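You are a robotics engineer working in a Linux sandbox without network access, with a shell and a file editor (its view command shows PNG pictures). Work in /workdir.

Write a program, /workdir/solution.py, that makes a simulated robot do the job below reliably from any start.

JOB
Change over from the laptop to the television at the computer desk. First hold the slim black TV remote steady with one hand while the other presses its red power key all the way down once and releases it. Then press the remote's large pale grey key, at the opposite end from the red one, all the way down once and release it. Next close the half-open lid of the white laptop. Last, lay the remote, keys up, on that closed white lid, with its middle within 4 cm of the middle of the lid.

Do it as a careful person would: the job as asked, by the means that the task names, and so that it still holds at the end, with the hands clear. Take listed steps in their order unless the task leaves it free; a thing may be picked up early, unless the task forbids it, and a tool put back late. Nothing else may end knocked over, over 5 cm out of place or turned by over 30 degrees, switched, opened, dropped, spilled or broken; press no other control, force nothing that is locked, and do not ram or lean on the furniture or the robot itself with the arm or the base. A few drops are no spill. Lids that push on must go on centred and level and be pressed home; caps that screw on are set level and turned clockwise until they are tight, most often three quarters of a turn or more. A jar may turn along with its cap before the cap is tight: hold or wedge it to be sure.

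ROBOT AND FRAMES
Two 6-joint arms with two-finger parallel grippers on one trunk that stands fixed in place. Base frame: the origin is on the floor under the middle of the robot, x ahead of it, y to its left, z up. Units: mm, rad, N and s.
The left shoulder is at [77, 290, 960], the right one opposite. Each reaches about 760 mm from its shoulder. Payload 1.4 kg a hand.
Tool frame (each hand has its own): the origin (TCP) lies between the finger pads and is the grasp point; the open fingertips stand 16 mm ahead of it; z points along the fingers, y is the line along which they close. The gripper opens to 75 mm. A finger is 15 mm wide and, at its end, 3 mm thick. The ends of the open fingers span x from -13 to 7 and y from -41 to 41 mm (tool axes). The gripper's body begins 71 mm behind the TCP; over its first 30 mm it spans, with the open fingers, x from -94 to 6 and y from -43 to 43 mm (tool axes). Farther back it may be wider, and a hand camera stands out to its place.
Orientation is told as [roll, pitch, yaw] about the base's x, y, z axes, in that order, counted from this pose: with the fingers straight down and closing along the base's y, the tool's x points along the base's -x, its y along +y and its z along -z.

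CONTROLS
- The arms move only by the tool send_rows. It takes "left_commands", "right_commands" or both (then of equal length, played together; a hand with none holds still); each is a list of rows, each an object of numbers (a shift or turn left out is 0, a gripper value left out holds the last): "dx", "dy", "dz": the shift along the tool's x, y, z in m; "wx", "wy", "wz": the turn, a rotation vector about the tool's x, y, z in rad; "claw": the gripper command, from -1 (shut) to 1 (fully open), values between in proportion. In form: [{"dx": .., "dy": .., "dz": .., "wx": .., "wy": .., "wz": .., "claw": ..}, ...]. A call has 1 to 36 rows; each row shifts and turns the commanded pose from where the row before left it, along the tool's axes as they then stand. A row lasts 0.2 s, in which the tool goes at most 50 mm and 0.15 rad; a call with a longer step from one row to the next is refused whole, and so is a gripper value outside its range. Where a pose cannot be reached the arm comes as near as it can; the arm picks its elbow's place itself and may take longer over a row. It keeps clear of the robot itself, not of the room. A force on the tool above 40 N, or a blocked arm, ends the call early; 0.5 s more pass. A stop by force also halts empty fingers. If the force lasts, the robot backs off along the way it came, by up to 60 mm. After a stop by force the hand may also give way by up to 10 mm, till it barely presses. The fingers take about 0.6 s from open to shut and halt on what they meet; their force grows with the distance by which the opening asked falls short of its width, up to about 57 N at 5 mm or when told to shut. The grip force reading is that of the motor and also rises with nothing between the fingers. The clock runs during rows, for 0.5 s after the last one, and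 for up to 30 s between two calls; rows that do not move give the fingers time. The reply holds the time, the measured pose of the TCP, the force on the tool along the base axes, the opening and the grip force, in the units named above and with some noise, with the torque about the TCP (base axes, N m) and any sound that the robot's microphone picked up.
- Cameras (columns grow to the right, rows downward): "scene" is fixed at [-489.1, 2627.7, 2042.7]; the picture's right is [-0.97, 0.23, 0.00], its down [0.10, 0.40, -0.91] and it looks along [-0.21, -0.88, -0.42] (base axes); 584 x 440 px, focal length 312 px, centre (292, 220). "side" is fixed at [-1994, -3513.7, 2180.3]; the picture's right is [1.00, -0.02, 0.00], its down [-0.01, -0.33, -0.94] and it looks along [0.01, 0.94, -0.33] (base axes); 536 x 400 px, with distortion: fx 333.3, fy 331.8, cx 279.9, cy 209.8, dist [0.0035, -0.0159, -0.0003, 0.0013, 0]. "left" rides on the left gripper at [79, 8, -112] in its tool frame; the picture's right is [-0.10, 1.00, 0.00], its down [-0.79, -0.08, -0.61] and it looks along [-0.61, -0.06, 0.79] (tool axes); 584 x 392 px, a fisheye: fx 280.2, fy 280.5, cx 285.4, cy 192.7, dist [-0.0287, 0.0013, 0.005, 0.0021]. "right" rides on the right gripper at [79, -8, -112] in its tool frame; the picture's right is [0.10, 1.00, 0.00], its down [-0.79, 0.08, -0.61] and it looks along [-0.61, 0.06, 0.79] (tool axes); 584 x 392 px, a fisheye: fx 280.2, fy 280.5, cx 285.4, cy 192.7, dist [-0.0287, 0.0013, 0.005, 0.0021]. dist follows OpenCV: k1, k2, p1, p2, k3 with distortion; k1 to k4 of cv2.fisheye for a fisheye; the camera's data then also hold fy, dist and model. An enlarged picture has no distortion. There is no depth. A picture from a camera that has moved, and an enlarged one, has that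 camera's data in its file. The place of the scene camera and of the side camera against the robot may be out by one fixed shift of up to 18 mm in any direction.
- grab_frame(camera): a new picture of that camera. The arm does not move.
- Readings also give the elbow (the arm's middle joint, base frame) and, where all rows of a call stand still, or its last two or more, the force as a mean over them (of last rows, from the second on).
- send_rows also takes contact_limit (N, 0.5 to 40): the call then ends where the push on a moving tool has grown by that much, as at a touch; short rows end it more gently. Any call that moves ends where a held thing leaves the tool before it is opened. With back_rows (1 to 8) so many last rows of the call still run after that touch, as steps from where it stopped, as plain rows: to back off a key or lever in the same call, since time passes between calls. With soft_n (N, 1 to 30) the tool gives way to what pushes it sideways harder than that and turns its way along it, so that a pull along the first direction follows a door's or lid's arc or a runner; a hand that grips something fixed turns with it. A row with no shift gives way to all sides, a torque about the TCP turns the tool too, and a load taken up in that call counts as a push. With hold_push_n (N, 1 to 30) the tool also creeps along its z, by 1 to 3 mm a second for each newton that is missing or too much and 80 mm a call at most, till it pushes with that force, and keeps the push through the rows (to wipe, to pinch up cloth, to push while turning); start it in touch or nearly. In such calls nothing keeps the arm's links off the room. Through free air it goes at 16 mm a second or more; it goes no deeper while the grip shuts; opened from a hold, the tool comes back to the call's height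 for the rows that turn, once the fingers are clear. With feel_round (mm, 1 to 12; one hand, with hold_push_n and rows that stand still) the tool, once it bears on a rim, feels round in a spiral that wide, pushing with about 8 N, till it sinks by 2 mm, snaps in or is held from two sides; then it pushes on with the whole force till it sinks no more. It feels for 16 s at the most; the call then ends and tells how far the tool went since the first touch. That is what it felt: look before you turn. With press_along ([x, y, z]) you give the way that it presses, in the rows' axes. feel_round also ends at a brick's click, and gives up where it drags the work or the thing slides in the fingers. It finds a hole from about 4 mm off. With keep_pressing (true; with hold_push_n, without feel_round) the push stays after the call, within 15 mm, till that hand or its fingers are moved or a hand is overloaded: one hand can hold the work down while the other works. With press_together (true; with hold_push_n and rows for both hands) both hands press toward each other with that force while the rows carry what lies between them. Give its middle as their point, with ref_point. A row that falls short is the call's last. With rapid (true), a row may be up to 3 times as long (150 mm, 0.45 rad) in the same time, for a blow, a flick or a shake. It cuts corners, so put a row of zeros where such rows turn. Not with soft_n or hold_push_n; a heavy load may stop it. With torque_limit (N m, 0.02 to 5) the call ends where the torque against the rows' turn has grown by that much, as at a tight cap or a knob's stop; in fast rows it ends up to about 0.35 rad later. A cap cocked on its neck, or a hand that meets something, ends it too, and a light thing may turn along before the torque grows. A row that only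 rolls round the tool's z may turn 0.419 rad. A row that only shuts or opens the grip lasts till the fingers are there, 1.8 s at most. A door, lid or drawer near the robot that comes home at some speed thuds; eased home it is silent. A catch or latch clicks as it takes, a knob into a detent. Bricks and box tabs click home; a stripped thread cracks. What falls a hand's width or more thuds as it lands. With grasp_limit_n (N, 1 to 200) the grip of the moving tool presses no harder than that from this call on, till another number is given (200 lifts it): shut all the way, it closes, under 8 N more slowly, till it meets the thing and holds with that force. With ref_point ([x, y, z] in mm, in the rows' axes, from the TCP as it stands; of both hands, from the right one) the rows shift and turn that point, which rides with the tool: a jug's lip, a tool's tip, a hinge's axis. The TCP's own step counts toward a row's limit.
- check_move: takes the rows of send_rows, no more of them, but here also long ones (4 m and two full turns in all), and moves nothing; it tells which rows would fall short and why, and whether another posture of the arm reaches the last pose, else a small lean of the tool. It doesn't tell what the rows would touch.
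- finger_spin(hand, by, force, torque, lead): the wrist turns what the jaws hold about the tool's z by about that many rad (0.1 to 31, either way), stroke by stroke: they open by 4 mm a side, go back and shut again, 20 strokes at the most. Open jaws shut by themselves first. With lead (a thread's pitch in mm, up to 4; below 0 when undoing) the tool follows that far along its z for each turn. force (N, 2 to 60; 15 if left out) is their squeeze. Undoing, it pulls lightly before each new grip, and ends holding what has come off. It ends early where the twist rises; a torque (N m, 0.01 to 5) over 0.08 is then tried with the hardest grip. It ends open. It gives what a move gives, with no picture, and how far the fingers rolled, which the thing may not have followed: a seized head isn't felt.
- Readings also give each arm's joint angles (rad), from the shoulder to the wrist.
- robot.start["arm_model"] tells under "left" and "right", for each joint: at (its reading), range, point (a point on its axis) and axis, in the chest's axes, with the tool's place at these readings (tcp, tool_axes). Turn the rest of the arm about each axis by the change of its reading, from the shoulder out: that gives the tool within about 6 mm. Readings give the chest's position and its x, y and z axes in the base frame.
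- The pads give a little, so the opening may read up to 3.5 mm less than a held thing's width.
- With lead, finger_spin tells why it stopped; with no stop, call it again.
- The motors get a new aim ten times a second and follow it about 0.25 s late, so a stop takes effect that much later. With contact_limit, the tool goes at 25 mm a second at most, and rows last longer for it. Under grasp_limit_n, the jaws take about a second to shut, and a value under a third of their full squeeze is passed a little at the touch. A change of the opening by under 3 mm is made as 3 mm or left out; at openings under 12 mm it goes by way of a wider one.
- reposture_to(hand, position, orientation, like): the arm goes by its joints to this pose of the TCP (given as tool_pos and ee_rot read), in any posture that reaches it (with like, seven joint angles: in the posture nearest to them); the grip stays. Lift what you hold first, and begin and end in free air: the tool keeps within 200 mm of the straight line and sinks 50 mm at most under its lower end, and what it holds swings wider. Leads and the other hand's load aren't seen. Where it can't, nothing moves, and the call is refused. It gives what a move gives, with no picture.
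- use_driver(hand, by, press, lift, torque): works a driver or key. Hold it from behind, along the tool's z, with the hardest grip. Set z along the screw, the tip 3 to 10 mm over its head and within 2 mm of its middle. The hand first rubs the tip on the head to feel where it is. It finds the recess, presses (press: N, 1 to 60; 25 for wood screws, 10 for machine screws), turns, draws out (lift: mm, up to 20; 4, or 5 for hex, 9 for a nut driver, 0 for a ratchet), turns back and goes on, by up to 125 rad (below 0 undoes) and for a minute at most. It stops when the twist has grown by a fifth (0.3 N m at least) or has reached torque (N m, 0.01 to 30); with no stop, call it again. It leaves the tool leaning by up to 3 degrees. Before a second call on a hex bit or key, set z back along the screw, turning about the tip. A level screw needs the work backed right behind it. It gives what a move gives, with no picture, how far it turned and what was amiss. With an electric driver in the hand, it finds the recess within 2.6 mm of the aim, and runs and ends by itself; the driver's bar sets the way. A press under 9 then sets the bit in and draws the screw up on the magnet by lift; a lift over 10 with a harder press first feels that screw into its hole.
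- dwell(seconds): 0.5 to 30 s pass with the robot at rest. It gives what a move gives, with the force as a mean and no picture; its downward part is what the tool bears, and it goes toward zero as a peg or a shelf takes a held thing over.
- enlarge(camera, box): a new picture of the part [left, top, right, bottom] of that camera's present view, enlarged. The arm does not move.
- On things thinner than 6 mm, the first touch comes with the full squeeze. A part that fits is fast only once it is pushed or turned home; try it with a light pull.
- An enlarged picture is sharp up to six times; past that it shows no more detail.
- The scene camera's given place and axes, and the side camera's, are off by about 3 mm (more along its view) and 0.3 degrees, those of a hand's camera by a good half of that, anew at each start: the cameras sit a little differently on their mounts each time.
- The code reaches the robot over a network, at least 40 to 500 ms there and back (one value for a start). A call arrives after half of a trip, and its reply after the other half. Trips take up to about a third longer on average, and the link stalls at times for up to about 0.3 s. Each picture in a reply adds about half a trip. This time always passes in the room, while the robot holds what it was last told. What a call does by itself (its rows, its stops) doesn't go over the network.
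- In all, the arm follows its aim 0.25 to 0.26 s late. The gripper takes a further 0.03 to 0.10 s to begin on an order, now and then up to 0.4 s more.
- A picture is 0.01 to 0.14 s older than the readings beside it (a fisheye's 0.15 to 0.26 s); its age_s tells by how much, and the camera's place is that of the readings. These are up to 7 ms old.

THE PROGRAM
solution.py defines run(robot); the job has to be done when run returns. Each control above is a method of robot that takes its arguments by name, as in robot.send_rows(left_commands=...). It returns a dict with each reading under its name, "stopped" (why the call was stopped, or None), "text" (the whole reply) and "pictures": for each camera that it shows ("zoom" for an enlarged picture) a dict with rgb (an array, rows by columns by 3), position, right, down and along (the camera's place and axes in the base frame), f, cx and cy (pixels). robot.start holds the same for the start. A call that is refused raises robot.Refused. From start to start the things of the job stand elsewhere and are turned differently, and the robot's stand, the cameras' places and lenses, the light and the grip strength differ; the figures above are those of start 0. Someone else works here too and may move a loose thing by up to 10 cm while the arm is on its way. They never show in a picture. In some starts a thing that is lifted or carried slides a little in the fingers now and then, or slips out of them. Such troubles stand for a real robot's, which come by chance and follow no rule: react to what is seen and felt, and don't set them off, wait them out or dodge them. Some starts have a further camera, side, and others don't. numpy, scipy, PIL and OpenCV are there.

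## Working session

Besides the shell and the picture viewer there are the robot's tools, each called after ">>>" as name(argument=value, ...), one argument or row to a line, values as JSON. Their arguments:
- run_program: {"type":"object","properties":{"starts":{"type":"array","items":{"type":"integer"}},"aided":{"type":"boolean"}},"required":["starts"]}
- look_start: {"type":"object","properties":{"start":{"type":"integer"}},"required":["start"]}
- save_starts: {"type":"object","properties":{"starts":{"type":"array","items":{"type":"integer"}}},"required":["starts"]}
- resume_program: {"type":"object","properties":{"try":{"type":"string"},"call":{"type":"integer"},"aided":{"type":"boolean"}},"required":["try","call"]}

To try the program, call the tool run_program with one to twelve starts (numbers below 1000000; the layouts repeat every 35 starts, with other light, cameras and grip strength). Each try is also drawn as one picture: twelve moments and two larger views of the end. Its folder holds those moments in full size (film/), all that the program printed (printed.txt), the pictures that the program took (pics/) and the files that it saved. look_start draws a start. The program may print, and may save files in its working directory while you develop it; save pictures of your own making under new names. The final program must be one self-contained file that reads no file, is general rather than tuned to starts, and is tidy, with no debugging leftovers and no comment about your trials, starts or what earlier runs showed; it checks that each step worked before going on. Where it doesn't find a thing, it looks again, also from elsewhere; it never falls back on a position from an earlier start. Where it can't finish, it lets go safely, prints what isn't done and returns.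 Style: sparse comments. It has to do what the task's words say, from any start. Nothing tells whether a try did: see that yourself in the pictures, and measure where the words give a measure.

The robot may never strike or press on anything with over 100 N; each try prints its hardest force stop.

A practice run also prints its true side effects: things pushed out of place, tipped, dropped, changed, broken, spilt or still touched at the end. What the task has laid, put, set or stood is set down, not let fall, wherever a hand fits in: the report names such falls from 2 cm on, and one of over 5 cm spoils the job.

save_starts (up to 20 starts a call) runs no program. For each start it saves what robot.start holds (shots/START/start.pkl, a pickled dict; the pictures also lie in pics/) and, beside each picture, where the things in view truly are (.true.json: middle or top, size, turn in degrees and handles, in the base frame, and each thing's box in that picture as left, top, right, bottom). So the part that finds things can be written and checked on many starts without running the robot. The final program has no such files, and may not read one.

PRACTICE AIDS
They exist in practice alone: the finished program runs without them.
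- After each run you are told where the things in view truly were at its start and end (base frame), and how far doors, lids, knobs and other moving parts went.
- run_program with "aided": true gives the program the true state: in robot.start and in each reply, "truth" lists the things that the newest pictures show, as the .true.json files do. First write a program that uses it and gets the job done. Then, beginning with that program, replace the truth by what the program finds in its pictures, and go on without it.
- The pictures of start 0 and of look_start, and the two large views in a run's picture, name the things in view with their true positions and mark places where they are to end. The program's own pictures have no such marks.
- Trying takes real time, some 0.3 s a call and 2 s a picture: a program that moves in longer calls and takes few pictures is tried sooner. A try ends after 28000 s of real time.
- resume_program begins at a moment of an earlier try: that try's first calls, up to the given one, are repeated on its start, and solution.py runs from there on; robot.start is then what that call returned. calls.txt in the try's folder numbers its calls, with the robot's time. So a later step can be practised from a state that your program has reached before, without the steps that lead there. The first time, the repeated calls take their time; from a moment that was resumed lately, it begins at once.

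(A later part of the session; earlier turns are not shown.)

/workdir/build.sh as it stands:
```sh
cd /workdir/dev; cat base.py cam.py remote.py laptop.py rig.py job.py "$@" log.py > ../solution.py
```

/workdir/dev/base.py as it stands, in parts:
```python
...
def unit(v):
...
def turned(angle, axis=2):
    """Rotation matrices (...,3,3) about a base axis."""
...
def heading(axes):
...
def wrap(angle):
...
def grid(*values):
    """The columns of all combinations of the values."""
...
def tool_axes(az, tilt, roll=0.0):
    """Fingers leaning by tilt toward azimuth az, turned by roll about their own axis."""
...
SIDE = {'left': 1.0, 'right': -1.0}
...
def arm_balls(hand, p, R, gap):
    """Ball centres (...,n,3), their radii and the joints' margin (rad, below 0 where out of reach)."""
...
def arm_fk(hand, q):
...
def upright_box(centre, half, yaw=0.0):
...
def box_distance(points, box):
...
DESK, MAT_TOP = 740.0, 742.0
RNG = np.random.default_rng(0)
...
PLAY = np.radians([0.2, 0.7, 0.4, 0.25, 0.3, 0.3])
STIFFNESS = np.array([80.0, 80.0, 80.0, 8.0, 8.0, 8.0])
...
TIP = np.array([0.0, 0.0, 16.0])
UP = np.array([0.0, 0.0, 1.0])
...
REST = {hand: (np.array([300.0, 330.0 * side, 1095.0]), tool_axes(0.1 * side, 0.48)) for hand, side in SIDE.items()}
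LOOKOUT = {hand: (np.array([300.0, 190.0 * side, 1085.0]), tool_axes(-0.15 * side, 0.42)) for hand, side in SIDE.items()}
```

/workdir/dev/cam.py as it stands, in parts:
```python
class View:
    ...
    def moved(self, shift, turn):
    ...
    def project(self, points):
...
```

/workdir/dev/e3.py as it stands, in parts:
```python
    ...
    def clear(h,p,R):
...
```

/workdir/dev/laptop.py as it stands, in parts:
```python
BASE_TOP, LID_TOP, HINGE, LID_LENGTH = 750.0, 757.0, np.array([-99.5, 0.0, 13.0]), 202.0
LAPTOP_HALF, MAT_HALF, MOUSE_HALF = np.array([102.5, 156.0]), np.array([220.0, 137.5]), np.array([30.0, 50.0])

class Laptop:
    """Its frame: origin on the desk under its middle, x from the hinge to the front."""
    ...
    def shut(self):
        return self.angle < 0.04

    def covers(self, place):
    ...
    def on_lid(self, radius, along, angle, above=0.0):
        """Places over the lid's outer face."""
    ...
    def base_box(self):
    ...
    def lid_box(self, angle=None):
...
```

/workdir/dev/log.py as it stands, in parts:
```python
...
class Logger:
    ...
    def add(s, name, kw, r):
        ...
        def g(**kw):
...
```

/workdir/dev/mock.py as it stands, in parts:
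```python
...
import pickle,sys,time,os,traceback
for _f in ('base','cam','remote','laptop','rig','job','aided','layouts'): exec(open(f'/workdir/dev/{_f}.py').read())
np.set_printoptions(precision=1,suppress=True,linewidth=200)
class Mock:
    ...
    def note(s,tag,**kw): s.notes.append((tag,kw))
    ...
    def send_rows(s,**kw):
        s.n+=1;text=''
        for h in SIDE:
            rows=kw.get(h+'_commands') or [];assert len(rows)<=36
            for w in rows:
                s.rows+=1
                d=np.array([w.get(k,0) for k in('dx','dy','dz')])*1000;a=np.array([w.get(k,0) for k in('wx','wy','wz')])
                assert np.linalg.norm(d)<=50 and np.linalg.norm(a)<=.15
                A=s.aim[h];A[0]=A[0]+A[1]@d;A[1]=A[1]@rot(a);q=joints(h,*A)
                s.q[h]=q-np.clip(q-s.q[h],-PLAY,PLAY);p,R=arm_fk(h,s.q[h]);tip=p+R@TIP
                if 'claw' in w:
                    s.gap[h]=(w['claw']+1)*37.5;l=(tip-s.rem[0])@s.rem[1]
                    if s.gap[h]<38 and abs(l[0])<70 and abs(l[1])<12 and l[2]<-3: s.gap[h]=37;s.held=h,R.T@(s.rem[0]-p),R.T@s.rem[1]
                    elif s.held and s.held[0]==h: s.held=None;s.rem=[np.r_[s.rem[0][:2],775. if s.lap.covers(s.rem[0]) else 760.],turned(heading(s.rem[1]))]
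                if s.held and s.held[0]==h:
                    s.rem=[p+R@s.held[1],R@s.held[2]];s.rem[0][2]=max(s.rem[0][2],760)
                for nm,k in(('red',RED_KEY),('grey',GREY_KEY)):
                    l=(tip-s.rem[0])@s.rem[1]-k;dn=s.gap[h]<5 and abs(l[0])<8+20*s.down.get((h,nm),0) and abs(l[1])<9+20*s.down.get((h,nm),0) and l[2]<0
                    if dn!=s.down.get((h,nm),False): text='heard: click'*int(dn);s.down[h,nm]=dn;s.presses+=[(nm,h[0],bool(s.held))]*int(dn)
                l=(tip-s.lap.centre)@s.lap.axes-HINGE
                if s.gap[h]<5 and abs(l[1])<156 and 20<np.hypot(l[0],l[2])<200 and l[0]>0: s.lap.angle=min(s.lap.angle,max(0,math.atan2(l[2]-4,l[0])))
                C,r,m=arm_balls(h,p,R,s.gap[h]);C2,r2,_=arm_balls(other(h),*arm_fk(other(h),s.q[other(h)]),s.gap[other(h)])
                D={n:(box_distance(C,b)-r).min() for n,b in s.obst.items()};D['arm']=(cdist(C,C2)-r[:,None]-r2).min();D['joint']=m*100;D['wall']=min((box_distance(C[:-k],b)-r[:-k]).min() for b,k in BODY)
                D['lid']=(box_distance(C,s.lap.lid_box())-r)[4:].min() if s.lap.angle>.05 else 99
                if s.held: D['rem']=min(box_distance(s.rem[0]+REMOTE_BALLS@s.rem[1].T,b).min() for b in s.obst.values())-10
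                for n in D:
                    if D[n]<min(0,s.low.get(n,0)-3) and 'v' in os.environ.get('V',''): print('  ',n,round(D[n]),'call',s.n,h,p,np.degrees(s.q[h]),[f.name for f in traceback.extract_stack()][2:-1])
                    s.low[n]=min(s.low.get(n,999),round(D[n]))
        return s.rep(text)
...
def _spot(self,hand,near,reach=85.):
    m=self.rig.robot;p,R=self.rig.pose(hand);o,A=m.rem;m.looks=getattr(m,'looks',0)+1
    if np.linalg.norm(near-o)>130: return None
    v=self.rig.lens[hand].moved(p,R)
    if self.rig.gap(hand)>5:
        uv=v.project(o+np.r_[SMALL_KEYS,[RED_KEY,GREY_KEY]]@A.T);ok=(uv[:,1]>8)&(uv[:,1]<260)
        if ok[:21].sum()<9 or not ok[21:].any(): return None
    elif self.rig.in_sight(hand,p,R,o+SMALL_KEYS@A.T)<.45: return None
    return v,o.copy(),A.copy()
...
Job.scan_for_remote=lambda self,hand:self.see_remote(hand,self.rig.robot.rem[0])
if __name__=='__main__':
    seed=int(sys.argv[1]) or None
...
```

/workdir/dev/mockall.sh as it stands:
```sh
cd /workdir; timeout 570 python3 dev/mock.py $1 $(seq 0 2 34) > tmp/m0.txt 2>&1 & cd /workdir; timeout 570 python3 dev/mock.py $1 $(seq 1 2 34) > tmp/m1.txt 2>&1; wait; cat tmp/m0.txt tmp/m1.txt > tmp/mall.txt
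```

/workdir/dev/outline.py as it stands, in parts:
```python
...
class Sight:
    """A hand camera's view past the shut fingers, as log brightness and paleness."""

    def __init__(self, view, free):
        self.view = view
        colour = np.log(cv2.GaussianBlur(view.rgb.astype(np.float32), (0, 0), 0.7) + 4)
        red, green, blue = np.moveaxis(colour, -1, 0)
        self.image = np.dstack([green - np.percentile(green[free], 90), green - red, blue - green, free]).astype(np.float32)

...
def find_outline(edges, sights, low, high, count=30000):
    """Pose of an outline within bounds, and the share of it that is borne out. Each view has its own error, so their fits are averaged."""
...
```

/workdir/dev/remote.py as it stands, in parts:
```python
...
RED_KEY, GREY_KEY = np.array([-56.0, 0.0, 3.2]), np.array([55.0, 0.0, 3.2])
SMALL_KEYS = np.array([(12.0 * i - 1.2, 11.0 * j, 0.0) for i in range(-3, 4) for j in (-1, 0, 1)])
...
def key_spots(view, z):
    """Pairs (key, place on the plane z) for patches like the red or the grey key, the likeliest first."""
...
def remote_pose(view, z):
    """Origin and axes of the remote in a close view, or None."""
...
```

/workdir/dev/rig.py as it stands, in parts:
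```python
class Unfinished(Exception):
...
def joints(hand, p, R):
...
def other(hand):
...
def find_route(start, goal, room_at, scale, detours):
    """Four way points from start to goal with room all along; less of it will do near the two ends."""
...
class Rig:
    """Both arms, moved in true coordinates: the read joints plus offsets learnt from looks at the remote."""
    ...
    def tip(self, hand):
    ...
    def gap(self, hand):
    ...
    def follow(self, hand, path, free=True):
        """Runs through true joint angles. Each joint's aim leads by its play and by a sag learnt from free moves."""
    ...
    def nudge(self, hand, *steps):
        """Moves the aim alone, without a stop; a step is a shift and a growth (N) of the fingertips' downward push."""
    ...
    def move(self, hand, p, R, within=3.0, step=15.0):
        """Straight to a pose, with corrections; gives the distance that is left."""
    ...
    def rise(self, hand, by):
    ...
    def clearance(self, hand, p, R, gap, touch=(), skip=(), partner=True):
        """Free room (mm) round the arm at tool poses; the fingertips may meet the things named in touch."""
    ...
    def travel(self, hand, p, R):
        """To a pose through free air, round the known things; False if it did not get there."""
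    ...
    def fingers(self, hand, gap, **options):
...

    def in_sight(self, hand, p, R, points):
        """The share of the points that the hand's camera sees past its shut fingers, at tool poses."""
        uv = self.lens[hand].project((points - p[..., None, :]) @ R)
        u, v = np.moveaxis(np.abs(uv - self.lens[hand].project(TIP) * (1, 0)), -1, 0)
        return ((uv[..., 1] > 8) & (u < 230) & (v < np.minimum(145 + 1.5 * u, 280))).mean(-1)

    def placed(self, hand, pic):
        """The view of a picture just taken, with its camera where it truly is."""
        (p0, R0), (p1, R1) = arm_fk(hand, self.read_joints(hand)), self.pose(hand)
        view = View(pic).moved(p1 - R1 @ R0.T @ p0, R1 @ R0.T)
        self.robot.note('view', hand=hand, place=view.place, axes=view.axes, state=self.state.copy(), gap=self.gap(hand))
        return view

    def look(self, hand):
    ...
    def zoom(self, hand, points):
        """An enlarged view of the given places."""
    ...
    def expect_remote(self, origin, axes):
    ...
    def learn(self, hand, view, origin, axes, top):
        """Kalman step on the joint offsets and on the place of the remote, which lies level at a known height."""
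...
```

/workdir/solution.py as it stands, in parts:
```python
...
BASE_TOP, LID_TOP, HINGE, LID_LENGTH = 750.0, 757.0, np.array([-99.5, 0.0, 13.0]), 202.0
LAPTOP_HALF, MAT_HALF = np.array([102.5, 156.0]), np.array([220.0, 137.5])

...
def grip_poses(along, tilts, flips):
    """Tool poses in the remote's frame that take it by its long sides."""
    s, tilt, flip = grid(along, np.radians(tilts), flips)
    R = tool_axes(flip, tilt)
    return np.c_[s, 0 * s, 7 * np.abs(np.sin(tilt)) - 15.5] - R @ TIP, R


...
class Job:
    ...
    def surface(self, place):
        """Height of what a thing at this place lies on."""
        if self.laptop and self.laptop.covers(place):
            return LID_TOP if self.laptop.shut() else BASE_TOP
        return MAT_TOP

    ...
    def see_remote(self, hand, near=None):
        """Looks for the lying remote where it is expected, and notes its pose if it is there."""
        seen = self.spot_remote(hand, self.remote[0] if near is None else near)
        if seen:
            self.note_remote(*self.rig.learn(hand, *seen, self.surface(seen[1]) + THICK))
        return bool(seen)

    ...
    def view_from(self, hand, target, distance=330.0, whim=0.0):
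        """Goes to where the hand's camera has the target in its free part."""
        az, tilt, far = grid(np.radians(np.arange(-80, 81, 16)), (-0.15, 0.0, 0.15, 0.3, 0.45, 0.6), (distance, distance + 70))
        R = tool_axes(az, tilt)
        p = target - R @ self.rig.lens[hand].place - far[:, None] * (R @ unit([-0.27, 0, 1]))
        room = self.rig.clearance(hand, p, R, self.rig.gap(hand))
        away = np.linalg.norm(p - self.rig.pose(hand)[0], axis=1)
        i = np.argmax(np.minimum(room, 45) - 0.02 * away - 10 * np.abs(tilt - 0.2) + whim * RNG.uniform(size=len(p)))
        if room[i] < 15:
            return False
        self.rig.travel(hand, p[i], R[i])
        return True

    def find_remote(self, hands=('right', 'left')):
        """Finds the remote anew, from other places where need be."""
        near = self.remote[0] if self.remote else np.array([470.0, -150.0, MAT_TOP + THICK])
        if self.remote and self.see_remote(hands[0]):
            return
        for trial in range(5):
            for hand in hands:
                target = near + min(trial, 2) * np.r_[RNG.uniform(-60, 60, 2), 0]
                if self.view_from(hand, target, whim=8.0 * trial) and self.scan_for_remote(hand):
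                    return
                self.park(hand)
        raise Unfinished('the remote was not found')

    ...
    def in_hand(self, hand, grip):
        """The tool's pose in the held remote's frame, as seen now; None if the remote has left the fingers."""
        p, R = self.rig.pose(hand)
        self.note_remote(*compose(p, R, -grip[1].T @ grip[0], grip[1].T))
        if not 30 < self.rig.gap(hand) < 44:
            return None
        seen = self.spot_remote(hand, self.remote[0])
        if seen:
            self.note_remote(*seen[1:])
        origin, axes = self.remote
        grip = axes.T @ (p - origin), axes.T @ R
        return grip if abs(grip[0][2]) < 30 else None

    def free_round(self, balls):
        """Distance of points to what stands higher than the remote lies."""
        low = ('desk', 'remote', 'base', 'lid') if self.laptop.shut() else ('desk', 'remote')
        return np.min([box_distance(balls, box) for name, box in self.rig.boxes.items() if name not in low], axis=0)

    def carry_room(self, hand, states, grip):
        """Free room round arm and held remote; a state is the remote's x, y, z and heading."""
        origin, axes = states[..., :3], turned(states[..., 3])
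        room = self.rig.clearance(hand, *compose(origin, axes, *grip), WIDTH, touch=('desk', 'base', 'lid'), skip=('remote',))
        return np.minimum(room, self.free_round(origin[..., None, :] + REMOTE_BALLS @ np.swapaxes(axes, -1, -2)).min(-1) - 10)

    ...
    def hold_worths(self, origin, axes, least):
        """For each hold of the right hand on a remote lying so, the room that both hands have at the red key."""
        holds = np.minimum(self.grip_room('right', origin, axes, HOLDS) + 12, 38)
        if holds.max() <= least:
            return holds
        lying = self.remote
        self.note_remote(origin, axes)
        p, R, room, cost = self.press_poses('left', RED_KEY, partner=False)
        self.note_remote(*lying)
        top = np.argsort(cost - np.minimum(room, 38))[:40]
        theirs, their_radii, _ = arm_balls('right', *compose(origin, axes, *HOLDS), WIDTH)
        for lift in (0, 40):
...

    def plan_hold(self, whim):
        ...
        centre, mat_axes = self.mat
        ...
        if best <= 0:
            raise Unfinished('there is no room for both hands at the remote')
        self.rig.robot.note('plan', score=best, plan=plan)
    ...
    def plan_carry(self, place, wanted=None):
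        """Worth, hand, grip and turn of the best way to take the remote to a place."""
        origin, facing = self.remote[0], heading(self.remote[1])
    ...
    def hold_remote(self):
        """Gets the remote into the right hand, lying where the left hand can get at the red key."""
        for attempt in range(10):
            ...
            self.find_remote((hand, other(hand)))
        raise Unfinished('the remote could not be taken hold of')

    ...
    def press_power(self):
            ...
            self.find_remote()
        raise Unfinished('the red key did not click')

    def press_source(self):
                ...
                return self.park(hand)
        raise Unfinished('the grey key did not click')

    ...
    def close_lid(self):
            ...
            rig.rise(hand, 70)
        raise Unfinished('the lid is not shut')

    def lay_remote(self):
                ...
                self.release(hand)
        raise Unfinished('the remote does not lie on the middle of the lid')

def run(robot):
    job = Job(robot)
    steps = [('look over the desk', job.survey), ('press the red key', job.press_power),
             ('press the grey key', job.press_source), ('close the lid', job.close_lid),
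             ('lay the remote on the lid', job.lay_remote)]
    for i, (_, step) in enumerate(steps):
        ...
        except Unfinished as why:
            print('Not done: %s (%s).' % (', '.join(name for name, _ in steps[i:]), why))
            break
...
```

```bash
cd /workdir && cp -r dev dev_old/ctx4 && cat > dev/job.py <<'E'


THICK, WIDTH, OPEN = 18.0, 38.0, 60.0
REMOTE_BALLS = np.stack(grid(np.linspace(-64, 64, 7), (-10.0, 10.0), [-9.0]), -1)
CROSS = np.array([(1.0, 0, 0), (-1, 0, 0), (0, 1, 0), (0, -1, 0)])
HALF_OPEN, ANY_ANGLE, SHUT = (0.7, 0.9), (0.0, 0.9), (0.0, 0.0)


def grip_poses(along, tilts, flips):
    """Tool poses in the remote's frame that take it by its long sides."""
    s, tilt, flip = grid(along, np.radians(tilts), flips)
    R = tool_axes(flip, tilt)
    return np.c_[s, 0 * s, 7 * np.abs(np.sin(tilt)) - 15.5] - R @ TIP, R


def pick(poses, index):
    return poses[0][index], poses[1][index]


def compose(origin, axes, p, R):
    return origin + (axes @ p[..., None])[..., 0], axes @ R


GRIPS = grip_poses((-45, -25, 0, 25, 45), (-20, -10, 0, 12, 24, 34, 42), (0, np.pi))
GRIP_COST = 0.12 * np.abs(GRIPS[0][:, 0]) + 15 * (1 + GRIPS[1][:, 2, 2])
HOLDS = grip_poses((22, 34, 46), (-20, -12, 0, 15, 28), (0,))


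class Job:
    def __init__(self, robot):
        self.rig = Rig(robot)
        self.remote = self.laptop = self.mat = self.holder = None
        self.trained, self.misses = set(), 0

    def whim(self, shape=None):
        """Noise for the ranking of plans, so that after a miss another one is tried."""
        return min(3.0 * self.misses, 12.0) * RNG.uniform(size=shape)

    # Seeing

    def note_remote(self, origin, axes):
        self.remote = origin, axes
        self.rig.boxes['remote'] = origin - 7.5 * axes[:, 2], axes, np.array([73.5, 19.0, 10.5])

    def note_laptop(self, laptop):
        self.laptop = laptop
        self.rig.boxes.update(base=laptop.base_box(), lid=laptop.lid_box())

    def surface(self, place):
        """Height of what a thing at this place lies on."""
        if self.laptop and self.laptop.covers(place):
            return LID_TOP if self.laptop.shut() else BASE_TOP
        return MAT_TOP

    def spot_remote(self, hand, near):
        view = self.rig.zoom(hand, near + 85 * CROSS)
        pose = remote_pose(view, near[2])
        self.rig.robot.note('spot', hand=hand, pose=pose)
        return pose and (view, *pose)

    def see_remote(self, hand, near=None):
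        """Looks for the lying remote where it is expected, and notes its pose if it is there."""
        seen = self.spot_remote(hand, self.remote[0] if near is None else near)
        if seen:
            self.note_remote(*self.rig.learn(hand, *seen, self.surface(seen[1]) + THICK))
            self.trained.add(hand)
        return bool(seen)

    def scan_for_remote(self, hand):
        view = self.rig.look(hand)
        spots = [spot for _, spot in key_spots(view, MAT_TOP + THICK) if 150 < spot[0] < 850 and -550 < spot[1] < 450]
        return any(self.see_remote(hand, spot) for spot in spots[:3])

    def view_from(self, hand, target, whim=0.0):
        """Goes to where the hand's camera has the target in its free part."""
        az, tilt, far = grid(np.radians(np.arange(-80, 81, 16)), (-0.15, 0.0, 0.15, 0.3, 0.45, 0.6), (330.0, 400.0))
        R = tool_axes(az, tilt)
        p = target - R @ self.rig.lens[hand].place - far[:, None] * (R @ unit([-0.27, 0, 1]))
        room = self.rig.clearance(hand, p, R, self.rig.gap(hand))
        away = np.linalg.norm(p - self.rig.pose(hand)[0], axis=1)
        worth = np.minimum(room, 45) - 0.02 * away - 10 * np.abs(tilt - 0.2) + whim * RNG.uniform(size=len(p))
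        i = np.argmax(worth - 100 * (room < 15))
        return room[i] >= 15 and self.rig.travel(hand, p[i], R[i])

    def find_remote(self, hands=('right', 'left')):
        """Finds the remote anew, from other places where need be."""
        near = self.remote[0] if self.remote else self.mat[0] + THICK * UP
        if self.remote and self.see_remote(hands[0]):
            return
        for trial in range(5):
            for hand in hands:
                target = near + min(trial, 2) * np.r_[RNG.uniform(-60, 60, 2), 0]
                if self.view_from(hand, target, 8.0 * trial) and self.scan_for_remote(hand):
                    return
                self.park(hand)
        raise Unfinished('the remote was not found')

    def look_out(self, trial=0):
        """Takes both hands, shut, high over the desk; at later trials to other places."""
        for hand in sorted(SIDE, key=lambda hand: self.rig.pose(hand)[0][2]):
            p, R = LOOKOUT[hand]
            x, y, z, turn = RNG.uniform(-1, 1, 4) * min(trial, 1)
            self.rig.travel(hand, p + (40 * x, 60 * (y + SIDE[hand] * abs(y)), 15 * abs(z)), turned(0.35 * turn) @ R)
            if self.rig.gap(hand) > 5:
                self.rig.fingers(hand, 0)

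    def find_shape(self, name, edges, low, high):
        for trial in range(5):
            self.look_out(trial)
            pose, share = find_outline(edges, [Sight(self.rig.look(hand)) for hand in SIDE], np.array(low), np.array(high))
            self.rig.robot.note('shape', name=name, pose=pose, share=share * 100)
            if share > 0.55 - 0.03 * trial:
                return pose
        raise Unfinished('the %s was not found' % name)

    def find_laptop(self, angles):
        low, high = (300, -250, -np.pi), (760, 420, np.pi)
        if self.laptop:
            last = np.r_[self.laptop.centre[:2], self.laptop.yaw]
            low, high = last - (130, 130, 0.6), last + (130, 130, 0.6)
        self.note_laptop(Laptop(*self.find_shape('laptop', laptop_edges, (*low, angles[0]), (*high, angles[1]))))

    def find_mat(self):
        """The mat's frame has x pointing away from the desk's front; what stands tall is at its far end and behind it."""
        x, y, yaw = self.find_shape('mat', mat_edges, (200, -450, -1.3), (850, 50, 1.3))
        self.mat = centre, axes = np.array([x, y, MAT_TOP]), turned(yaw)
        self.rig.boxes['back'] = upright_box(centre + axes @ (268, 10, 150), (200, 140, 150), yaw)
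        self.rig.boxes['rear'] = upright_box(centre + axes @ (380, 0, 250), (200, 1500, 250), yaw)

    def survey(self):
        for hand in SIDE:
            self.rig.fingers(hand, 0)
            self.scan_for_remote(hand)
        self.look_out()
        for hand in SIDE:
            self.scan_for_remote(hand)
        while True:
            untrained = SIDE.keys() - self.trained
            self.find_mat()
            self.find_laptop(HALF_OPEN)
            if not untrained:
                break
            self.find_remote(sorted(untrained)[:1])
        self.view_from('right', self.mat[0] - 30 * self.mat[1][:, 0])
        self.find_remote()
        for i, box in enumerate(things_on_mat(Sight(self.rig.look('right')), self.mat, self.rig.boxes['remote'])):
            self.rig.boxes['thing %d' % i] = box
        self.rig.robot.note('boxes', mat=self.mat, boxes=dict(self.rig.boxes))

    # Taking, carrying and setting down

    def park(self, hand):
        if np.linalg.norm(self.rig.pose(hand)[0] - REST[hand][0]) > 40 and not self.rig.travel(hand, *REST[hand]):
            self.rig.rise(hand, 60)
            self.rig.travel(hand, *REST[hand])

    def close_in(self, hand, pose, heights, gap):
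        """Comes down in stages over a tool pose in the remote's frame, looking before each; False if the remote has moved."""
        rig, planned = self.rig, self.remote

        def over(height):
            p, R = compose(self.remote[0], turned(heading(self.remote[1])), *pose)
            return p + height * UP, R

        if not rig.travel(hand, *over(heights[0])):
            return False
        if abs(rig.gap(hand) - gap) > 4:
            rig.fingers(hand, gap)
        for stages in (heights[1:], heights[2:]):
            for height in stages:
                if not self.see_remote(hand):
                    break
                if np.abs(np.r_[self.remote[0] - planned[0], 110 * wrap(heading(self.remote[1]) - heading(planned[1]))]).max() > 22:
                    return False
                miss = rig.move(hand, *over(height), step=9.0)
            else:
                return miss < 8
            rig.move(hand, *over(heights[0]))
        return False

    def grip_room(self, hand, origin, axes, grips):
        p, R = compose(origin, axes, *grips)
        room = self.rig.clearance(hand, p, R, OPEN, touch=('desk', 'base', 'lid'), skip=('remote',), partner=False)
        if not self.laptop.covers(origin):
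            tips = p[..., None, :] + (TIP + OPEN / 2 * CROSS[2:]) @ np.swapaxes(R, -1, -2)
            room = np.minimum(room, box_distance(tips, self.rig.boxes['base']).min(-1) * 2 - 5)
        return room

    def grasp(self, hand, grip):
        """Takes the lying remote, and gives the grip as it is seen then; None if the remote is not in the fingers."""
        self.park(other(hand))
        if self.close_in(hand, grip, (65, 28, 0), OPEN):
            self.holder = hand
            self.rig.fingers(hand, 0)
            return self.in_hand(hand, grip)
        return None

    def holding(self):
        return self.holder is not None and 30 < self.rig.gap(self.holder) < 44

    def release(self, hand):
        if self.holder:
            self.rig.fingers(hand, OPEN)
            self.holder = None
        self.rig.rise(hand, 70)

    def in_hand(self, hand, grip):
        """The tool's pose in the held remote's frame, as seen now; None if the remote has left the fingers."""
        p, R = self.rig.pose(hand)
        self.note_remote(*compose(p, R, -grip[1].T @ grip[0], grip[1].T))
        if not self.holding():
            return None
        seen = self.spot_remote(hand, self.remote[0])
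        if seen:
            self.note_remote(*seen[1:])
        origin, axes = self.remote
        return axes.T @ (p - origin), axes.T @ R

    def free_round(self, balls):
        """Distance of points to what stands higher than the remote lies."""
        low = ('desk', 'remote', 'base', 'lid') if self.laptop.shut() else ('desk', 'remote')
        return np.min([box_distance(balls, box) for name, box in self.rig.boxes.items() if name not in low], axis=0)

    def carry_room(self, hand, states, grip):
        """Free room round arm and held remote; a state is the remote's x, y, z and heading."""
        origin, axes = states[..., :3], turned(states[..., 3])
        room = self.rig.clearance(hand, *compose(origin, axes, *grip), WIDTH, touch=('desk', 'base', 'lid'), skip=('remote',))
        return np.minimum(room, self.free_round(origin[..., None, :] + REMOTE_BALLS @ np.swapaxes(axes, -1, -2)).min(-1) - 10)

    def carry(self, hand, grip, place, turn):
        """Lifts the held remote a little, takes it to a place, turning it by so much, and sets it down; True if it got there."""
        origin, axes = self.remote
        floor = self.surface(place)
        height = max(self.surface(origin), floor) + THICK + (20 if floor > MAT_TOP else 16)
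        start, goal = np.r_[origin[:2], height, heading(axes)], np.r_[place[:2], height, heading(axes) + turn]

        def detours(via, trial):
            return via + RNG.normal(0, 1, via.shape) * (10 + 4 * trial) * (1, 1, 0, 0.012)

        path = find_route(start, goal, lambda states: self.carry_room(hand, states, grip), (1, 1, 1, 150), detours)
        if path is None:
            return False
        for leg in [start[None]] + np.array_split(path, 1 + len(path) // 6):
            done = self.rig.follow(hand, joints(hand, *compose(leg[:, :3], turned(leg[:, 3]), *grip)))
            grip = self.in_hand(hand, grip)
            if grip is None:
                self.rig.expect_remote(*self.remote)
                return False
            if not done or arm_balls(hand, *compose(goal[:3], turned(goal[3]), *grip), 0)[2] < 0:
                self.set_down(hand, grip, self.remote[0], heading(self.remote[1]))
                return False
        return self.set_down(hand, grip, goal, goal[3])

    def set_down(self, hand, grip, place, facing):
        """Lowers the held remote till it bears on what is under it; True if it is still in the fingers."""
        rig = self.rig
        p, R = compose(np.r_[place[:2], self.surface(place) + THICK], turned(facing), *grip)
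        rig.move(hand, p + 8 * UP, R, within=5.0, step=8.0)
        rig.nudge(hand, (np.clip(p[2] - rig.pose(hand)[0][2], -15, 0) * UP, 0))
        push = 0.0
        while push < 6:
            before, push = rig.tip(hand)[2], push + 1.2
            rig.nudge(hand, (-2 * UP, 1.2))
            self.rig.robot.note('set', at=rig.pose(hand)[0] - p, push=push)
            if before - rig.tip(hand)[2] < 2 and rig.pose(hand)[0][2] < p[2] + 7:
                break
        rig.nudge(hand, (0, -push))
        grip = self.in_hand(hand, grip)
        rig.expect_remote(*self.remote)
        return grip is not None

    def plan_carry(self, place, wanted=None):
        """Worth, hand, grip and turn of the best way to take the remote to a place."""
        origin, facing = self.remote[0], heading(self.remote[1])
        goal = np.r_[place[:2], self.surface(place) + THICK]
        turns = (wanted or 0.0) + np.radians(np.arange(-180, 181, 12.0))
        effort = np.abs(turns) if wanted is None else 10 * np.sqrt(np.abs(turns - wanted))
        best = 0.0, None, None, 0.0
        for hand in SIDE:
            worth = np.minimum(self.grip_room(hand, origin, turned(facing), GRIPS), 30)
            usable = np.flatnonzero(worth > 0)
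            if not len(usable):
                continue
            grips = pick(GRIPS, usable)
            worth = np.minimum(worth[usable], self.grip_room(hand, goal, turned(facing + turns)[:, None], grips))
            for t in (0.25, 0.5, 0.75, 1.0):
                p, R = compose(origin + t * (goal - origin) + 30 * UP, turned(facing + t * turns)[:, None], *grips)
                worth = np.where(arm_balls(hand, p, R, WIDTH)[2] > 0.05, worth, 0)
            worth = np.where(worth > 0, worth + 30 - GRIP_COST[usable] - effort[:, None] + self.whim(len(usable)), 0)
            i, j = np.unravel_index(worth.argmax(), worth.shape)
            if worth[i, j] > best[0]:
                best = worth[i, j], hand, pick(grips, j), turns[i]
        return best

    # The keys

    def press_poses(self, hand, key, partner):
        """Tool poses with the shut fingertips on a key, the room round them, and a cost for a poor view or a slant."""
        origin, axes = self.remote
        az, tilt, roll = grid(np.radians(np.arange(-70, 71, 20)), np.radians((8, 20, 30, 38, 46)), np.radians(np.arange(-120, 121, 30)))
        target = origin + axes @ key
        R = tool_axes(az + math.atan2(target[1] - 300 * SIDE[hand], target[0] - 60), tilt, roll)
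        p = target + 2 * UP - R @ TIP
        room = self.rig.clearance(hand, p, R, 0.0, touch=('desk', 'remote'), partner=partner)
        keys = (origin + SMALL_KEYS @ axes.T - p[:, None] - 20 * UP) @ R
        sight = past_fingers(self.rig.lens[hand].project(keys)).mean(-1)
        steep = (p + R @ self.rig.lens[hand].place - target)[:, 2] / 150
        return p, R, room, 25 * np.maximum(0.8 - sight, 0) + 60 * np.maximum(0.5 - steep, 0) + 5 * tilt + 30 * np.maximum(tilt - 0.55, 0)

    def hold_worths(self, origin, axes, least):
        """For each hold of the right hand on a remote lying so, the room that both hands have at the red key."""
        holds = np.minimum(self.grip_room('right', origin, axes, HOLDS) + 12, 38)
        if holds.max() <= least:
            return holds
        lying = self.remote
        self.note_remote(origin, axes)
        p, R, room, cost = self.press_poses('left', RED_KEY, partner=False)
        self.note_remote(*lying)
        top = np.argsort(cost - np.minimum(room, 38))[:40]
        theirs, their_radii, _ = arm_balls('right', *compose(origin, axes, *HOLDS), WIDTH)
        for lift in (0, 40):
            ours, radii, _ = arm_balls('left', p[top] + lift * UP, R[top], 0.0)
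            gaps = cdist(ours.reshape(-1, 3), theirs.reshape(-1, 3)).reshape(*ours.shape[:2], *theirs.shape[:2])
            holds = np.minimum(holds, ((gaps - their_radii).min(-1) - radii[:, None]).min(1))
        return (np.minimum(holds, room[top, None]) - cost[top, None]).max(0)

    def plan_hold(self):
        """Hand, grip, where to move the remote first (or None), and whether that grip is the hold for the red key."""
        now, facing = self.remote[0], heading(self.remote[1])
        centre, mat_axes = self.mat
        worths = self.hold_worths(now, turned(facing), 0) - self.whim(len(HOLDS[0]))
        best, plan = max(worths.max(), 0), ('right', pick(HOLDS, worths.argmax()), None, True)
        direct = self.grip_room('right', now, turned(facing), HOLDS) >= 12
        x, y, facings = grid((-180, -150, -120), (-60, -20, 20, 60, 95), np.radians(np.arange(-130, 11, 20)))
        for place, axes in zip(centre + np.c_[x, y, 0 * x + THICK] @ mat_axes.T, turned(facings)):
            balls = place + REMOTE_BALLS @ axes.T
            if self.free_round(balls).min() < 25 or (np.abs((balls - centre) @ mat_axes)[:, :2] > MAT_HALF - 12).any():
                continue
            turn = wrap(heading(axes) - facing)
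            effort = 3 + 0.015 * np.linalg.norm(place - now) + 1.5 * abs(turn)
            worths = self.hold_worths(place, axes, best + effort) - effort - 4 * ~direct - self.whim(len(direct))
            worth, hold = worths.max(), worths.argmax()
            if worth <= best:
                continue
            if direct[hold]:
                best, plan = worth, ('right', pick(HOLDS, hold), (place, turn), True)
                continue
            ease, hand, grip, reached = self.plan_carry(place, turn)
            worth -= 0.3 * max(40 - ease, 0) + 12 * (abs(reached - turn) > 0.1)
            if ease > 0 and worth > best:
                best, plan = worth, (hand, grip, (place, reached), False)
        if best <= 0:
            raise Unfinished('there is no room for both hands at the remote')
        self.rig.robot.note('plan', score=best, plan=plan)
        return plan

    def hold_remote(self):
        """Gets the remote into the right hand, lying where the left hand can get at the red key."""
        for _ in range(10):
            hand, grip, shift, keep = self.plan_hold()
            grip = self.grasp(hand, grip)
            placed = grip and (not shift or self.carry(hand, grip, *shift))
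            if placed and keep:
                return
            self.misses += not placed
            self.release(hand)
            self.find_remote((hand, other(hand)))
        raise Unfinished('the remote could not be taken hold of')

    def press(self, hand, key):
        """Presses a key to its stop in one stroke and lets it up; True if it clicked."""
        rig, (origin, axes) = self.rig, self.remote
        if rig.gap(hand) > 4:
            rig.fingers(hand, 0)
        p, R, room, cost = self.press_poses(hand, key, partner=True)
        room = np.minimum(room, rig.clearance(hand, p + 45 * UP, R, 0.0))
        i = np.argmax(np.minimum(room, 38) - cost + self.whim(len(p)) - 100 * (room < 6))
        self.rig.robot.note('press', room=room[i], cost=cost[i])
        # The fingertips' lowest edge is what meets the key.
        R = turned(-heading(axes)) @ R[i]
        pose = key - R @ (TIP + np.clip(-30 * R[2], -1, 1) * (4, 2, 0)), R
        before = rig.clicks
        if room[i] >= 6 and self.close_in(hand, pose, (45, 23, 13), 0.0) and (self.holding() or key is GREY_KEY):
            target = self.remote[0] + turned(heading(self.remote[1])) @ pose[0]
            for _ in range(12):
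                off = rig.pose(hand)[0] - target
                self.rig.robot.note('down', at=off @ self.remote[1], clicks=rig.clicks)
                if off[2] < 6.5 or rig.clicks > before:
                    break
                rig.nudge(hand, (np.r_[-0.5 * off[:2], -2.0], 0))
            rig.nudge(hand, (-7 * UP, 0), (0, 7))
            self.rig.robot.note('down+', at=(rig.pose(hand)[0] - target) @ self.remote[1], clicks=rig.clicks)
            rig.nudge(hand, (0, -7), (30 * UP, 0))
        rig.rise(hand, 30)
        self.rig.robot.note('up', clicks=rig.clicks)
        self.misses = 0 if rig.clicks > before else self.misses + 1
        return rig.clicks > before

    def press_red(self):
        for _ in range(5):
            self.hold_remote()
            pressed = self.press('left', RED_KEY)
            self.park('left')
            self.release('right')
            if pressed:
                return
            self.find_remote()
        raise Unfinished('the red key did not click')

    def press_grey(self):
        for _ in range(6):
            self.find_remote()
            worth = {}
            for hand in SIDE:
                _, _, room, cost = self.press_poses(hand, GREY_KEY, partner=False)
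                worth[hand] = (np.minimum(room, 38) - cost).max() + 8 * (hand == 'right') + self.whim()
            hand = max(worth, key=worth.get)
            self.park(other(hand))
            if self.press(hand, GREY_KEY):
                return
        raise Unfinished('the grey key did not click')

    # The laptop

    def plan_lid(self, hand, opening):
        """Worth, radius, place along the hinge and tool axes for pushing the lid down."""
        rig, laptop = self.rig, self.laptop
        u, r, az, tilt, roll = grid(np.arange(-100, 101, 50), (135, 165), np.radians(np.arange(-60, 61, 30)),
                                    np.radians((0, 15, 30, 42)), np.radians((-90, -45, 0, 45, 90)))
        R = tool_axes(az + math.atan2(laptop.centre[1] - 300 * SIDE[hand], laptop.centre[0] - 60), tilt, roll)
        room = rig.clearance(hand, laptop.on_lid(r, u, opening, 45) - R @ TIP, R, 0.0, partner=False)
        for angle in np.linspace(0, opening, 4):
            rig.boxes['lid'] = laptop.lid_box(angle)
            p = laptop.on_lid(r, u, angle) - R @ TIP
            room = np.minimum(room, rig.clearance(hand, p, R, 0.0, touch=('lid', 'base', 'desk'), partner=False))
        rig.boxes['lid'] = laptop.lid_box()
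        worth = np.minimum(room, 35) - 0.05 * np.abs(u) + 0.15 * (r - 165) - 8 * tilt - np.abs(roll) - np.abs(az) + self.whim(len(u))
        i = worth.argmax()
        return worth[i], r[i], u[i], R[i]

    def push_lid(self):
        """Takes the lid down with the shut fingertips and eases it home; True if they stopped at the shut lid's height."""
        rig, laptop = self.rig, self.laptop
        opening = max(laptop.angle, HALF_OPEN[0])
        plans = {hand: self.plan_lid(hand, opening) for hand in SIDE}
        hand = max(plans, key=lambda hand: plans[hand][0] + 8 * (hand == 'left'))
        worth, r, u, R = plans[hand]
        self.rig.robot.note('lid', hand=hand, worth=worth, u=u, r=r)
        self.park(other(hand))
        if worth < -10 or not rig.travel(hand, laptop.on_lid(r, u, opening, 45) - R @ TIP, R):
            return False
        angles = np.r_[np.arange(opening, 0.16, -0.04), np.arange(0.16, 0.07, -0.008)]
        tips = np.r_[laptop.on_lid(r, u, opening, np.arange(37, 0, -8)), laptop.on_lid(r, u, angles)]
        home, free = False, rig.follow(hand, joints(hand, tips - R @ TIP, R), free=False)
        for _ in range(8 * free):
            before = rig.tip(hand)[2]
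            rig.nudge(hand, *[(-1.2 * UP, 0)] * 9)
            height = rig.tip(hand)[2] - LID_TOP
            self.rig.robot.note('lidleg', height=height, at=(rig.tip(hand) - laptop.on_lid(r, u, 0.0)) @ laptop.axes, f=rig.reading[hand + '_force'])
            home = before - rig.tip(hand)[2] < 2 and abs(height - 2) < 10
            if home or height < -8:
                break
        rig.rise(hand, 70)
        return home

    def close_lid(self):
        self.find_laptop(HALF_OPEN)
        for _ in range(5):
            before, home = self.laptop, self.push_lid()
            self.find_laptop(ANY_ANGLE)
            if home and self.laptop.angle < 0.25 and np.linalg.norm(self.laptop.centre - before.centre) < 35:
                self.misses = 0
                return self.note_laptop(Laptop(*self.laptop.centre[:2], self.laptop.yaw, 0.0))
            self.misses += 1
        raise Unfinished('the lid is not shut')

    def lay_remote(self):
        for attempt in range(10):
            self.find_remote()
            (origin, axes), middle = self.remote, self.laptop.centre
            self.rig.robot.note('off', off=np.linalg.norm((origin - middle)[:2]), up=axes[2, 2] * 100)
            if np.linalg.norm((origin - middle)[:2]) < 22 + attempt and axes[2, 2] > 0.99:
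                return
            for short in (0, 12, 40, 70):
                place = middle + short * unit(np.r_[(origin - middle)[:2], 0])
                worth, hand, grip, turn = self.plan_carry(place)
                if worth > 30:
                    break
            self.rig.robot.note('lay', hand=hand, worth=worth, short=short, turn=turn, grip=grip and grip[0])
            if worth <= 0:
                break
            grip = self.grasp(hand, grip)
            placed = grip and self.carry(hand, grip, place, turn)
            self.misses += not placed
            self.release(hand)
            if placed:
                self.find_laptop(SHUT)
        raise Unfinished('the remote does not lie on the middle of the lid')

    def withdraw(self):
        """Sets down what is still held and takes both hands clear."""
        if self.holder:
            hand, (origin, axes) = self.holder, self.remote
            p, R = self.rig.pose(hand)
            if self.holding():
                self.set_down(hand, (axes.T @ (p - origin), axes.T @ R), origin, heading(axes))
            self.release(hand)
        for hand in SIDE:
            self.park(hand)


def run(robot):
    job = Job(robot)
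    steps = [('look over the desk', job.survey), ('press the red key', job.press_red),
             ('press the grey key', job.press_grey), ('close the lid', job.close_lid),
             ('lay the remote on the lid', job.lay_remote)]
    for i, (_, step) in enumerate(steps):
        try:
            step()
        except (Unfinished, robot.Refused) as why:
            print('Not done: %s (%s).' % (', '.join(name for name, _ in steps[i:]), why))
            break
    job.withdraw()
E
python3 - <<'E'
import re
s=open('/workdir/dev/rig.py').read()
a=s.index('    def in_sight');b=s.index('    def placed')
s=s[:a]+s[b:]
open('/workdir/dev/rig.py','w').write(s)
s=open('/workdir/dev/cam.py').read()
s+='''

def past_fingers(uv):
    """Whether a hand's camera sees the room, not its shut fingers, at pixel places (...,2)."""
    u, v = np.abs(uv[..., 0] - 285), uv[..., 1]
    return (v > 4) & (np.hypot(u, v - 192) < 275) & (v < np.minimum(145 + 1.5 * u, 270))
'''
open('/workdir/dev/cam.py','w').write(s)
s=open('/workdir/dev/outline.py').read()
s=s.replace('''    def __init__(self, view, free):
        self.view = view
''','''    def __init__(self, view):
        self.view, free = view, past_fingers(np.dstack(np.indices(view.rgb.shape[:2])[::-1]))
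''')
open('/workdir/dev/outline.py','w').write(s)
s=open('/workdir/dev/laptop.py').read()
s=s.replace('LAPTOP_HALF, MAT_HALF, MOUSE_HALF = np.array([102.5, 156.0]), np.array([220.0, 137.5]), np.array([30.0, 50.0])','LAPTOP_HALF, MAT_HALF = np.array([102.5, 156.0]), np.array([220.0, 137.5])')
s=s.replace('return self.angle < 0.04','return self.angle == 0')
open('/workdir/dev/laptop.py','w').write(s)
s=open('/workdir/dev/mock.py').read()
s=s.replace("'laptop','rig','job','aided','layouts'","'laptop','outline','rig','job','layouts'")
s=s.replace("elif self.rig.in_sight(hand,p,R,o+SMALL_KEYS@A.T)<.45","elif past_fingers(v.project(o+SMALL_KEYS@A.T)).mean()<.45")
s=s.replace("if __name__","""def _shape(self,name,edges,low,high):
    self.look_out();m=self.rig.robot;p=m.T['grey mouse pad'];m.cur=m;global CUR;CUR=m
    return np.r_[p['centre'][:2],np.radians(p['yaw'])] if name=='mat' else np.r_[m.lap.centre[:2],m.lap.yaw,m.lap.angle]
Job.find_shape=_shape
things_on_mat=lambda *a:[(CUR.obst['mouse'][0],CUR.obst['mouse'][1],np.array([36.,52,18]))]
if __name__""")
s=s.replace("s.q[h]=q-np.clip(q-s.q[h],-PLAY,PLAY);p,R=arm_fk(h,s.q[h]);tip=p+R@TIP","""s.q[h]=q-np.clip(q-s.q[h],-PLAY,PLAY);p,R=arm_fk(h,s.q[h]);tip=p+R@TIP
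                fl=LID_TOP if s.lap.covers(tip) else MAT_TOP
                if s.held and s.held[0]==h: z=(p+R@s.held[1])[2];up=(775 if s.lap.covers(s.rem[0]) else 760)-z
                elif s.gap[h]<5 and (np.abs((tip-s.rem[0])@s.rem[1])[:2]<(80,25)).all(): up=761-tip[2]
                else: up=fl-tip[2]
                if up>0: p=p+up*UP;tip=tip+up*UP;s.q[h]=joints(h,p,R)""")
open('/workdir/dev/mock.py','w').write(s)
E
echo 'cd /workdir/dev; cat base.py cam.py remote.py laptop.py outline.py rig.py job.py "$@" log.py > ../solution.py' > build.sh
time python3 dev/mock.py 0 0 1 14
```

```text
Not done: press the red key, press the grey key, close the lid, lay the remote on the lid (the red key did not click).
0 off 346 r/l1 r/l1 r/l1 r/l1 r/l1 r/l1 r/l1 r/l1 r/l1 r/l1  plan 31r01 30r01 28r01 27r01 26r11 pr [39, 39, 39, 28, 37] lid [] lay [] m26 b38 a32 j-4 w72 l27 r88 111 39 19s
Not done: press the red key, press the grey key, close the lid, lay the remote on the lid (the red key did not click).
1 off 260 r/l1 r/l1 r/l1 r/l1 r/l1  plan 19l10 25r11 28r01 25r01 22r01 22r01 pr [31, 31, 31, 31, 36] lid [] lay [] m29 b37 a25 j9 w4 l31 r37 129 46 21s
14 off 1 r/l1 g/r0  plan 14l10 25r01 pr [40, 44] lid [('l', 29)] lay [('l', 56, 0)] m23 b63 a36 j2 w27 l23 r44 90 34 6s
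real	0m46.542s
user	0m45.367s
sys	0m1.299s
```

```bash
cd /workdir && python3 - <<'E'
s=open('/workdir/dev/mock.py').read()
s=s.replace("if up>0: p=p+up*UP;tip=tip+up*UP;s.q[h]=joints(h,p,R)","""if up>0:
                    P,B=arm_fk(h,s.q[h]+1e-5*np.eye(6));J=(P+B@TIP-tip)[:,2]/1e-5;g=J/STIFFNESS
                    s.q[h]=s.q[h]+g*up/(g@J);p,R=arm_fk(h,s.q[h]);tip=p+R@TIP""")
s=s.replace("text='heard: click'*int(dn)","text+='heard: click\\n'*int(dn)")
open('/workdir/dev/mock.py','w').write(s)
E
time python3 dev/mock.py 0 0 1 14
```

```text
0 off 3 r/l1 g/r0  plan 31r01 pr [39, 47] lid [('l', 33)] lay [('r', 57, 0)] m26 b38 a36 j3 w82 l18 r99 71 23 6s
1 off 1 r/l1 g/r0  plan 19l10 28r01 pr [31, 47] lid [('l', 33)] lay [('l', 60, 0)] m29 b37 a23 j3 w4 l16 r37 90 32 10s
14 off 3 r/l1 g/r0  plan 14l10 26r01 pr [40, 44] lid [('l', 29)] lay [('l', 56, 0)] m21 b67 a35 j3 w28 l23 r42 90 34 6s
real	0m23.150s
user	0m22.599s
sys	0m0.716s
```

```bash
cd /workdir && bash dev/mockall.sh 0; cat tmp/mall.txt
```

```text
0 off 3 r/l1 g/r0  plan 31r01 pr [39, 47] lid [('l', 33)] lay [('r', 57, 0)] m26 b38 a36 j3 w82 l18 r99 71 23 6s
2 off 3 r/l1 g/r0  plan 25r10 33r01 pr [37, 47] lid [('l', 28)] lay [('r', 53, 0)] m30 b55 a34 j5 w53 l17 r20 87 32 7s
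4 off 3 r/l1 g/r0  plan 27r10 36r01 pr [43, 47] lid [('l', 32)] lay [('l', 55, 0)] m32 b93 a38 j6 w114 l16 r48 87 32 6s
6 off 3 r/l1 g/r0  plan 20r10 31r01 pr [34, 47] lid [('l', 31)] lay [('r', 56, 0)] m55 b45 a35 j9 w63 l26 r40 88 33 7s
8 off 2 r/l1 g/r0  plan 20r11 pr [25, 47] lid [('l', 33)] lay [('l', 60, 0)] m16 b29 a22 j8 w3 l19 r49 78 27 4s
10 off 3 r/l1 g/r0  plan 25r10 35r01 pr [45, 47] lid [('l', 32)] lay [('l', 55, 0)] m32 b107 a41 j7 w117 l15 r52 84 32 4s
12 off 10 r/l1 g/r0  plan 19r10 31r01 pr [35, 47] lid [('l', 29)] lay [('r', 49, 12)] m67 b97 a33 j5 w120 l26 r49 89 33 7s
14 off 3 r/l1 g/r0  plan 14l10 25r01 pr [40, 44] lid [('l', 29)] lay [('l', 56, 0)] m21 b65 a35 j3 w29 l23 r43 90 34 7s
16 off 3 r/l1 g/r0  plan 22r10 30r01 pr [40, 47] lid [('l', 30)] lay [('l', 56, 0)] m27 b40 a36 j9 w24 l24 r56 86 32 6s
18 off 3 r/l1 g/r0  plan 24r10 35r01 pr [42, 47] lid [('l', 31)] lay [('r', 56, 0)] m47 b82 a37 j4 w97 l15 r43 87 32 5s
20 off 3 r/l1 g/r0  plan 28r01 pr [46, 47] lid [('l', 29)] lay [('l', 56, 0)] m75 b52 a47 j5 w16 l19 r108 72 24 4s
22 off 0 r/l1 g/r0  plan 20r10 28r01 pr [33, 47] lid [('l', 34)] lay [('l', 60, 0)] m36 b32 a38 j9 w3 l28 r40 86 32 6s
24 off 3 r/l1 g/r0  plan 26r10 37r01 pr [39, 47] lid [('l', 33)] lay [('l', 56, 0)] m42 b64 a42 j8 w128 l16 r55 85 32 5s
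26 off 2 r/l1 g/r0  plan 21r01 pr [21, 47] lid [('l', 32)] lay [('l', 59, 0)] m34 b24 a18 j9 w3 l18 r65 72 24 4s
28 off 4 r/l1 g/r0  plan 24r10 36r01 pr [46, 47] lid [('l', 33)] lay [('l', 56, 0)] m32 b49 a49 j6 w97 l17 r42 87 33 6s
30 off 3 r/l1 g/r0  plan 25r10 36r01 pr [39, 47] lid [('l', 31)] lay [('l', 55, 0)] m32 b61 a38 j6 w114 l18 r42 89 33 5s
32 off 3 r/l1 g/r0  plan 26r10 36r01 pr [46, 47] lid [('l', 33)] lay [('l', 55, 0)] m33 b70 a49 j8 w114 l19 r52 86 32 4s
34 off 3 r/l1 g/r0  plan 27r10 36r01 pr [41, 47] lid [('l', 31)] lay [('r', 53, 0)] m33 b60 a37 j8 w104 l27 r50 87 32 5s
1 off 1 r/l1 g/r0  plan 19l10 28r01 pr [31, 47] lid [('l', 33)] lay [('l', 60, 0)] m29 b37 a26 j3 w4 l16 r37 90 32 10s
3 off 3 r/l1 g/r0  plan 24r10 35r01 pr [35, 47] lid [('l', 20)] lay [('r', 54, 0)] m57 b85 a35 j5 w93 l10 r52 87 33 5s
5 off 3 r/l1 g/r0  plan 24r10 36r01 pr [38, 47] lid [('l', 31)] lay [('l', 49, 0)] m43 b70 a43 j8 w126 l16 r44 87 33 4s
7 off 3 r/l1 g/r0  plan 27r10 36r01 pr [42, 47] lid [('l', 28)] lay [('l', 55, 0)] m33 b113 a40 j4 w126 l16 r44 87 32 4s
9 off 3 r/l1 g/r0  plan 27l10 36r01 pr [40, 47] lid [('l', 31)] lay [('l', 42, 0)] m92 b159 a37 j3 w131 l18 r33 90 31 4s
11 off 3 r/l1 g/r0  plan 25r10 36r01 pr [40, 47] lid [('l', 31)] lay [('r', 55, 0)] m51 b49 a33 j2 w119 l29 r54 85 32 4s
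13 off 3 r/l1 g/r0  plan 27r10 36r01 pr [41, 47] lid [('l', 31)] lay [('r', 55, 0)] m33 b42 a34 j4 w67 l27 r19 88 32 5s
15 off 3 r/l1 g/r0  plan 24r10 35r01 pr [35, 47] lid [('l', 31)] lay [('r', 54, 0)] m57 b93 a35 j7 w105 l18 r57 89 34 5s
17 off 3 r/l1 g/r0  plan 26r10 36r01 pr [42, 47] lid [('l', 31)] lay [('l', 55, 0)] m33 b106 a40 j5 w122 l24 r40 88 33 5s
19 off 2 r/l1 g/r0  plan 27l10 37r01 pr [42, 47] lid [('l', 33)] lay [('l', 59, 0)] m73 b112 a41 j4 w83 l19 r78 89 33 6s
21 off 3 r/l1 r/l1 g/r0  plan 25r10 35r01 pr [43, 45] lid [('l', 31)] lay [('r', 56, 0)] m34 b47 a40 j4 w93 l13 r47 86 32 5s
23 off 3 r/l1 g/r0  plan 26r10 34r01 pr [37, 47] lid [('l', 28)] lay [('r', 53, 0)] m30 b55 a34 j6 w86 l16 r46 86 32 6s
25 off 4 r/l1 g/r0  plan 25r10 36r01 pr [42, 47] lid [('l', 33)] lay [('l', 55, 0)] m33 b63 a39 j8 w114 l20 r47 87 33 4s
27 off 4 r/l1 g/r0  plan 18r01 pr [42, 47] lid [('l', 29)] lay [('l', 58, 0)] m83 b44 a38 j3 w69 l21 r122 71 23 5s
29 off 3 r/l1 g/r0  plan 28r11 pr [42, 47] lid [('l', 33)] lay [('r', 55, 0)] m30 b28 a36 j4 w90 l17 r67 81 28 7s
31 off 3 r/l1 g/r0  plan 24r10 35r01 pr [41, 45] lid [('l', 32)] lay [('r', 55, 0)] m41 b64 a37 j3 w93 l17 r44 88 33 7s
33 off 3 r/l1 g/r0  plan 28r10 36r01 pr [39, 47] lid [('l', 33)] lay [('r', 55, 0)] m32 b87 a36 j9 w94 l18 r22 86 32 8s
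```

```bash
cd /workdir && bash build.sh && python3 -c "import ast;ast.parse(open('solution.py').read())"
```

```text
(no output)
```

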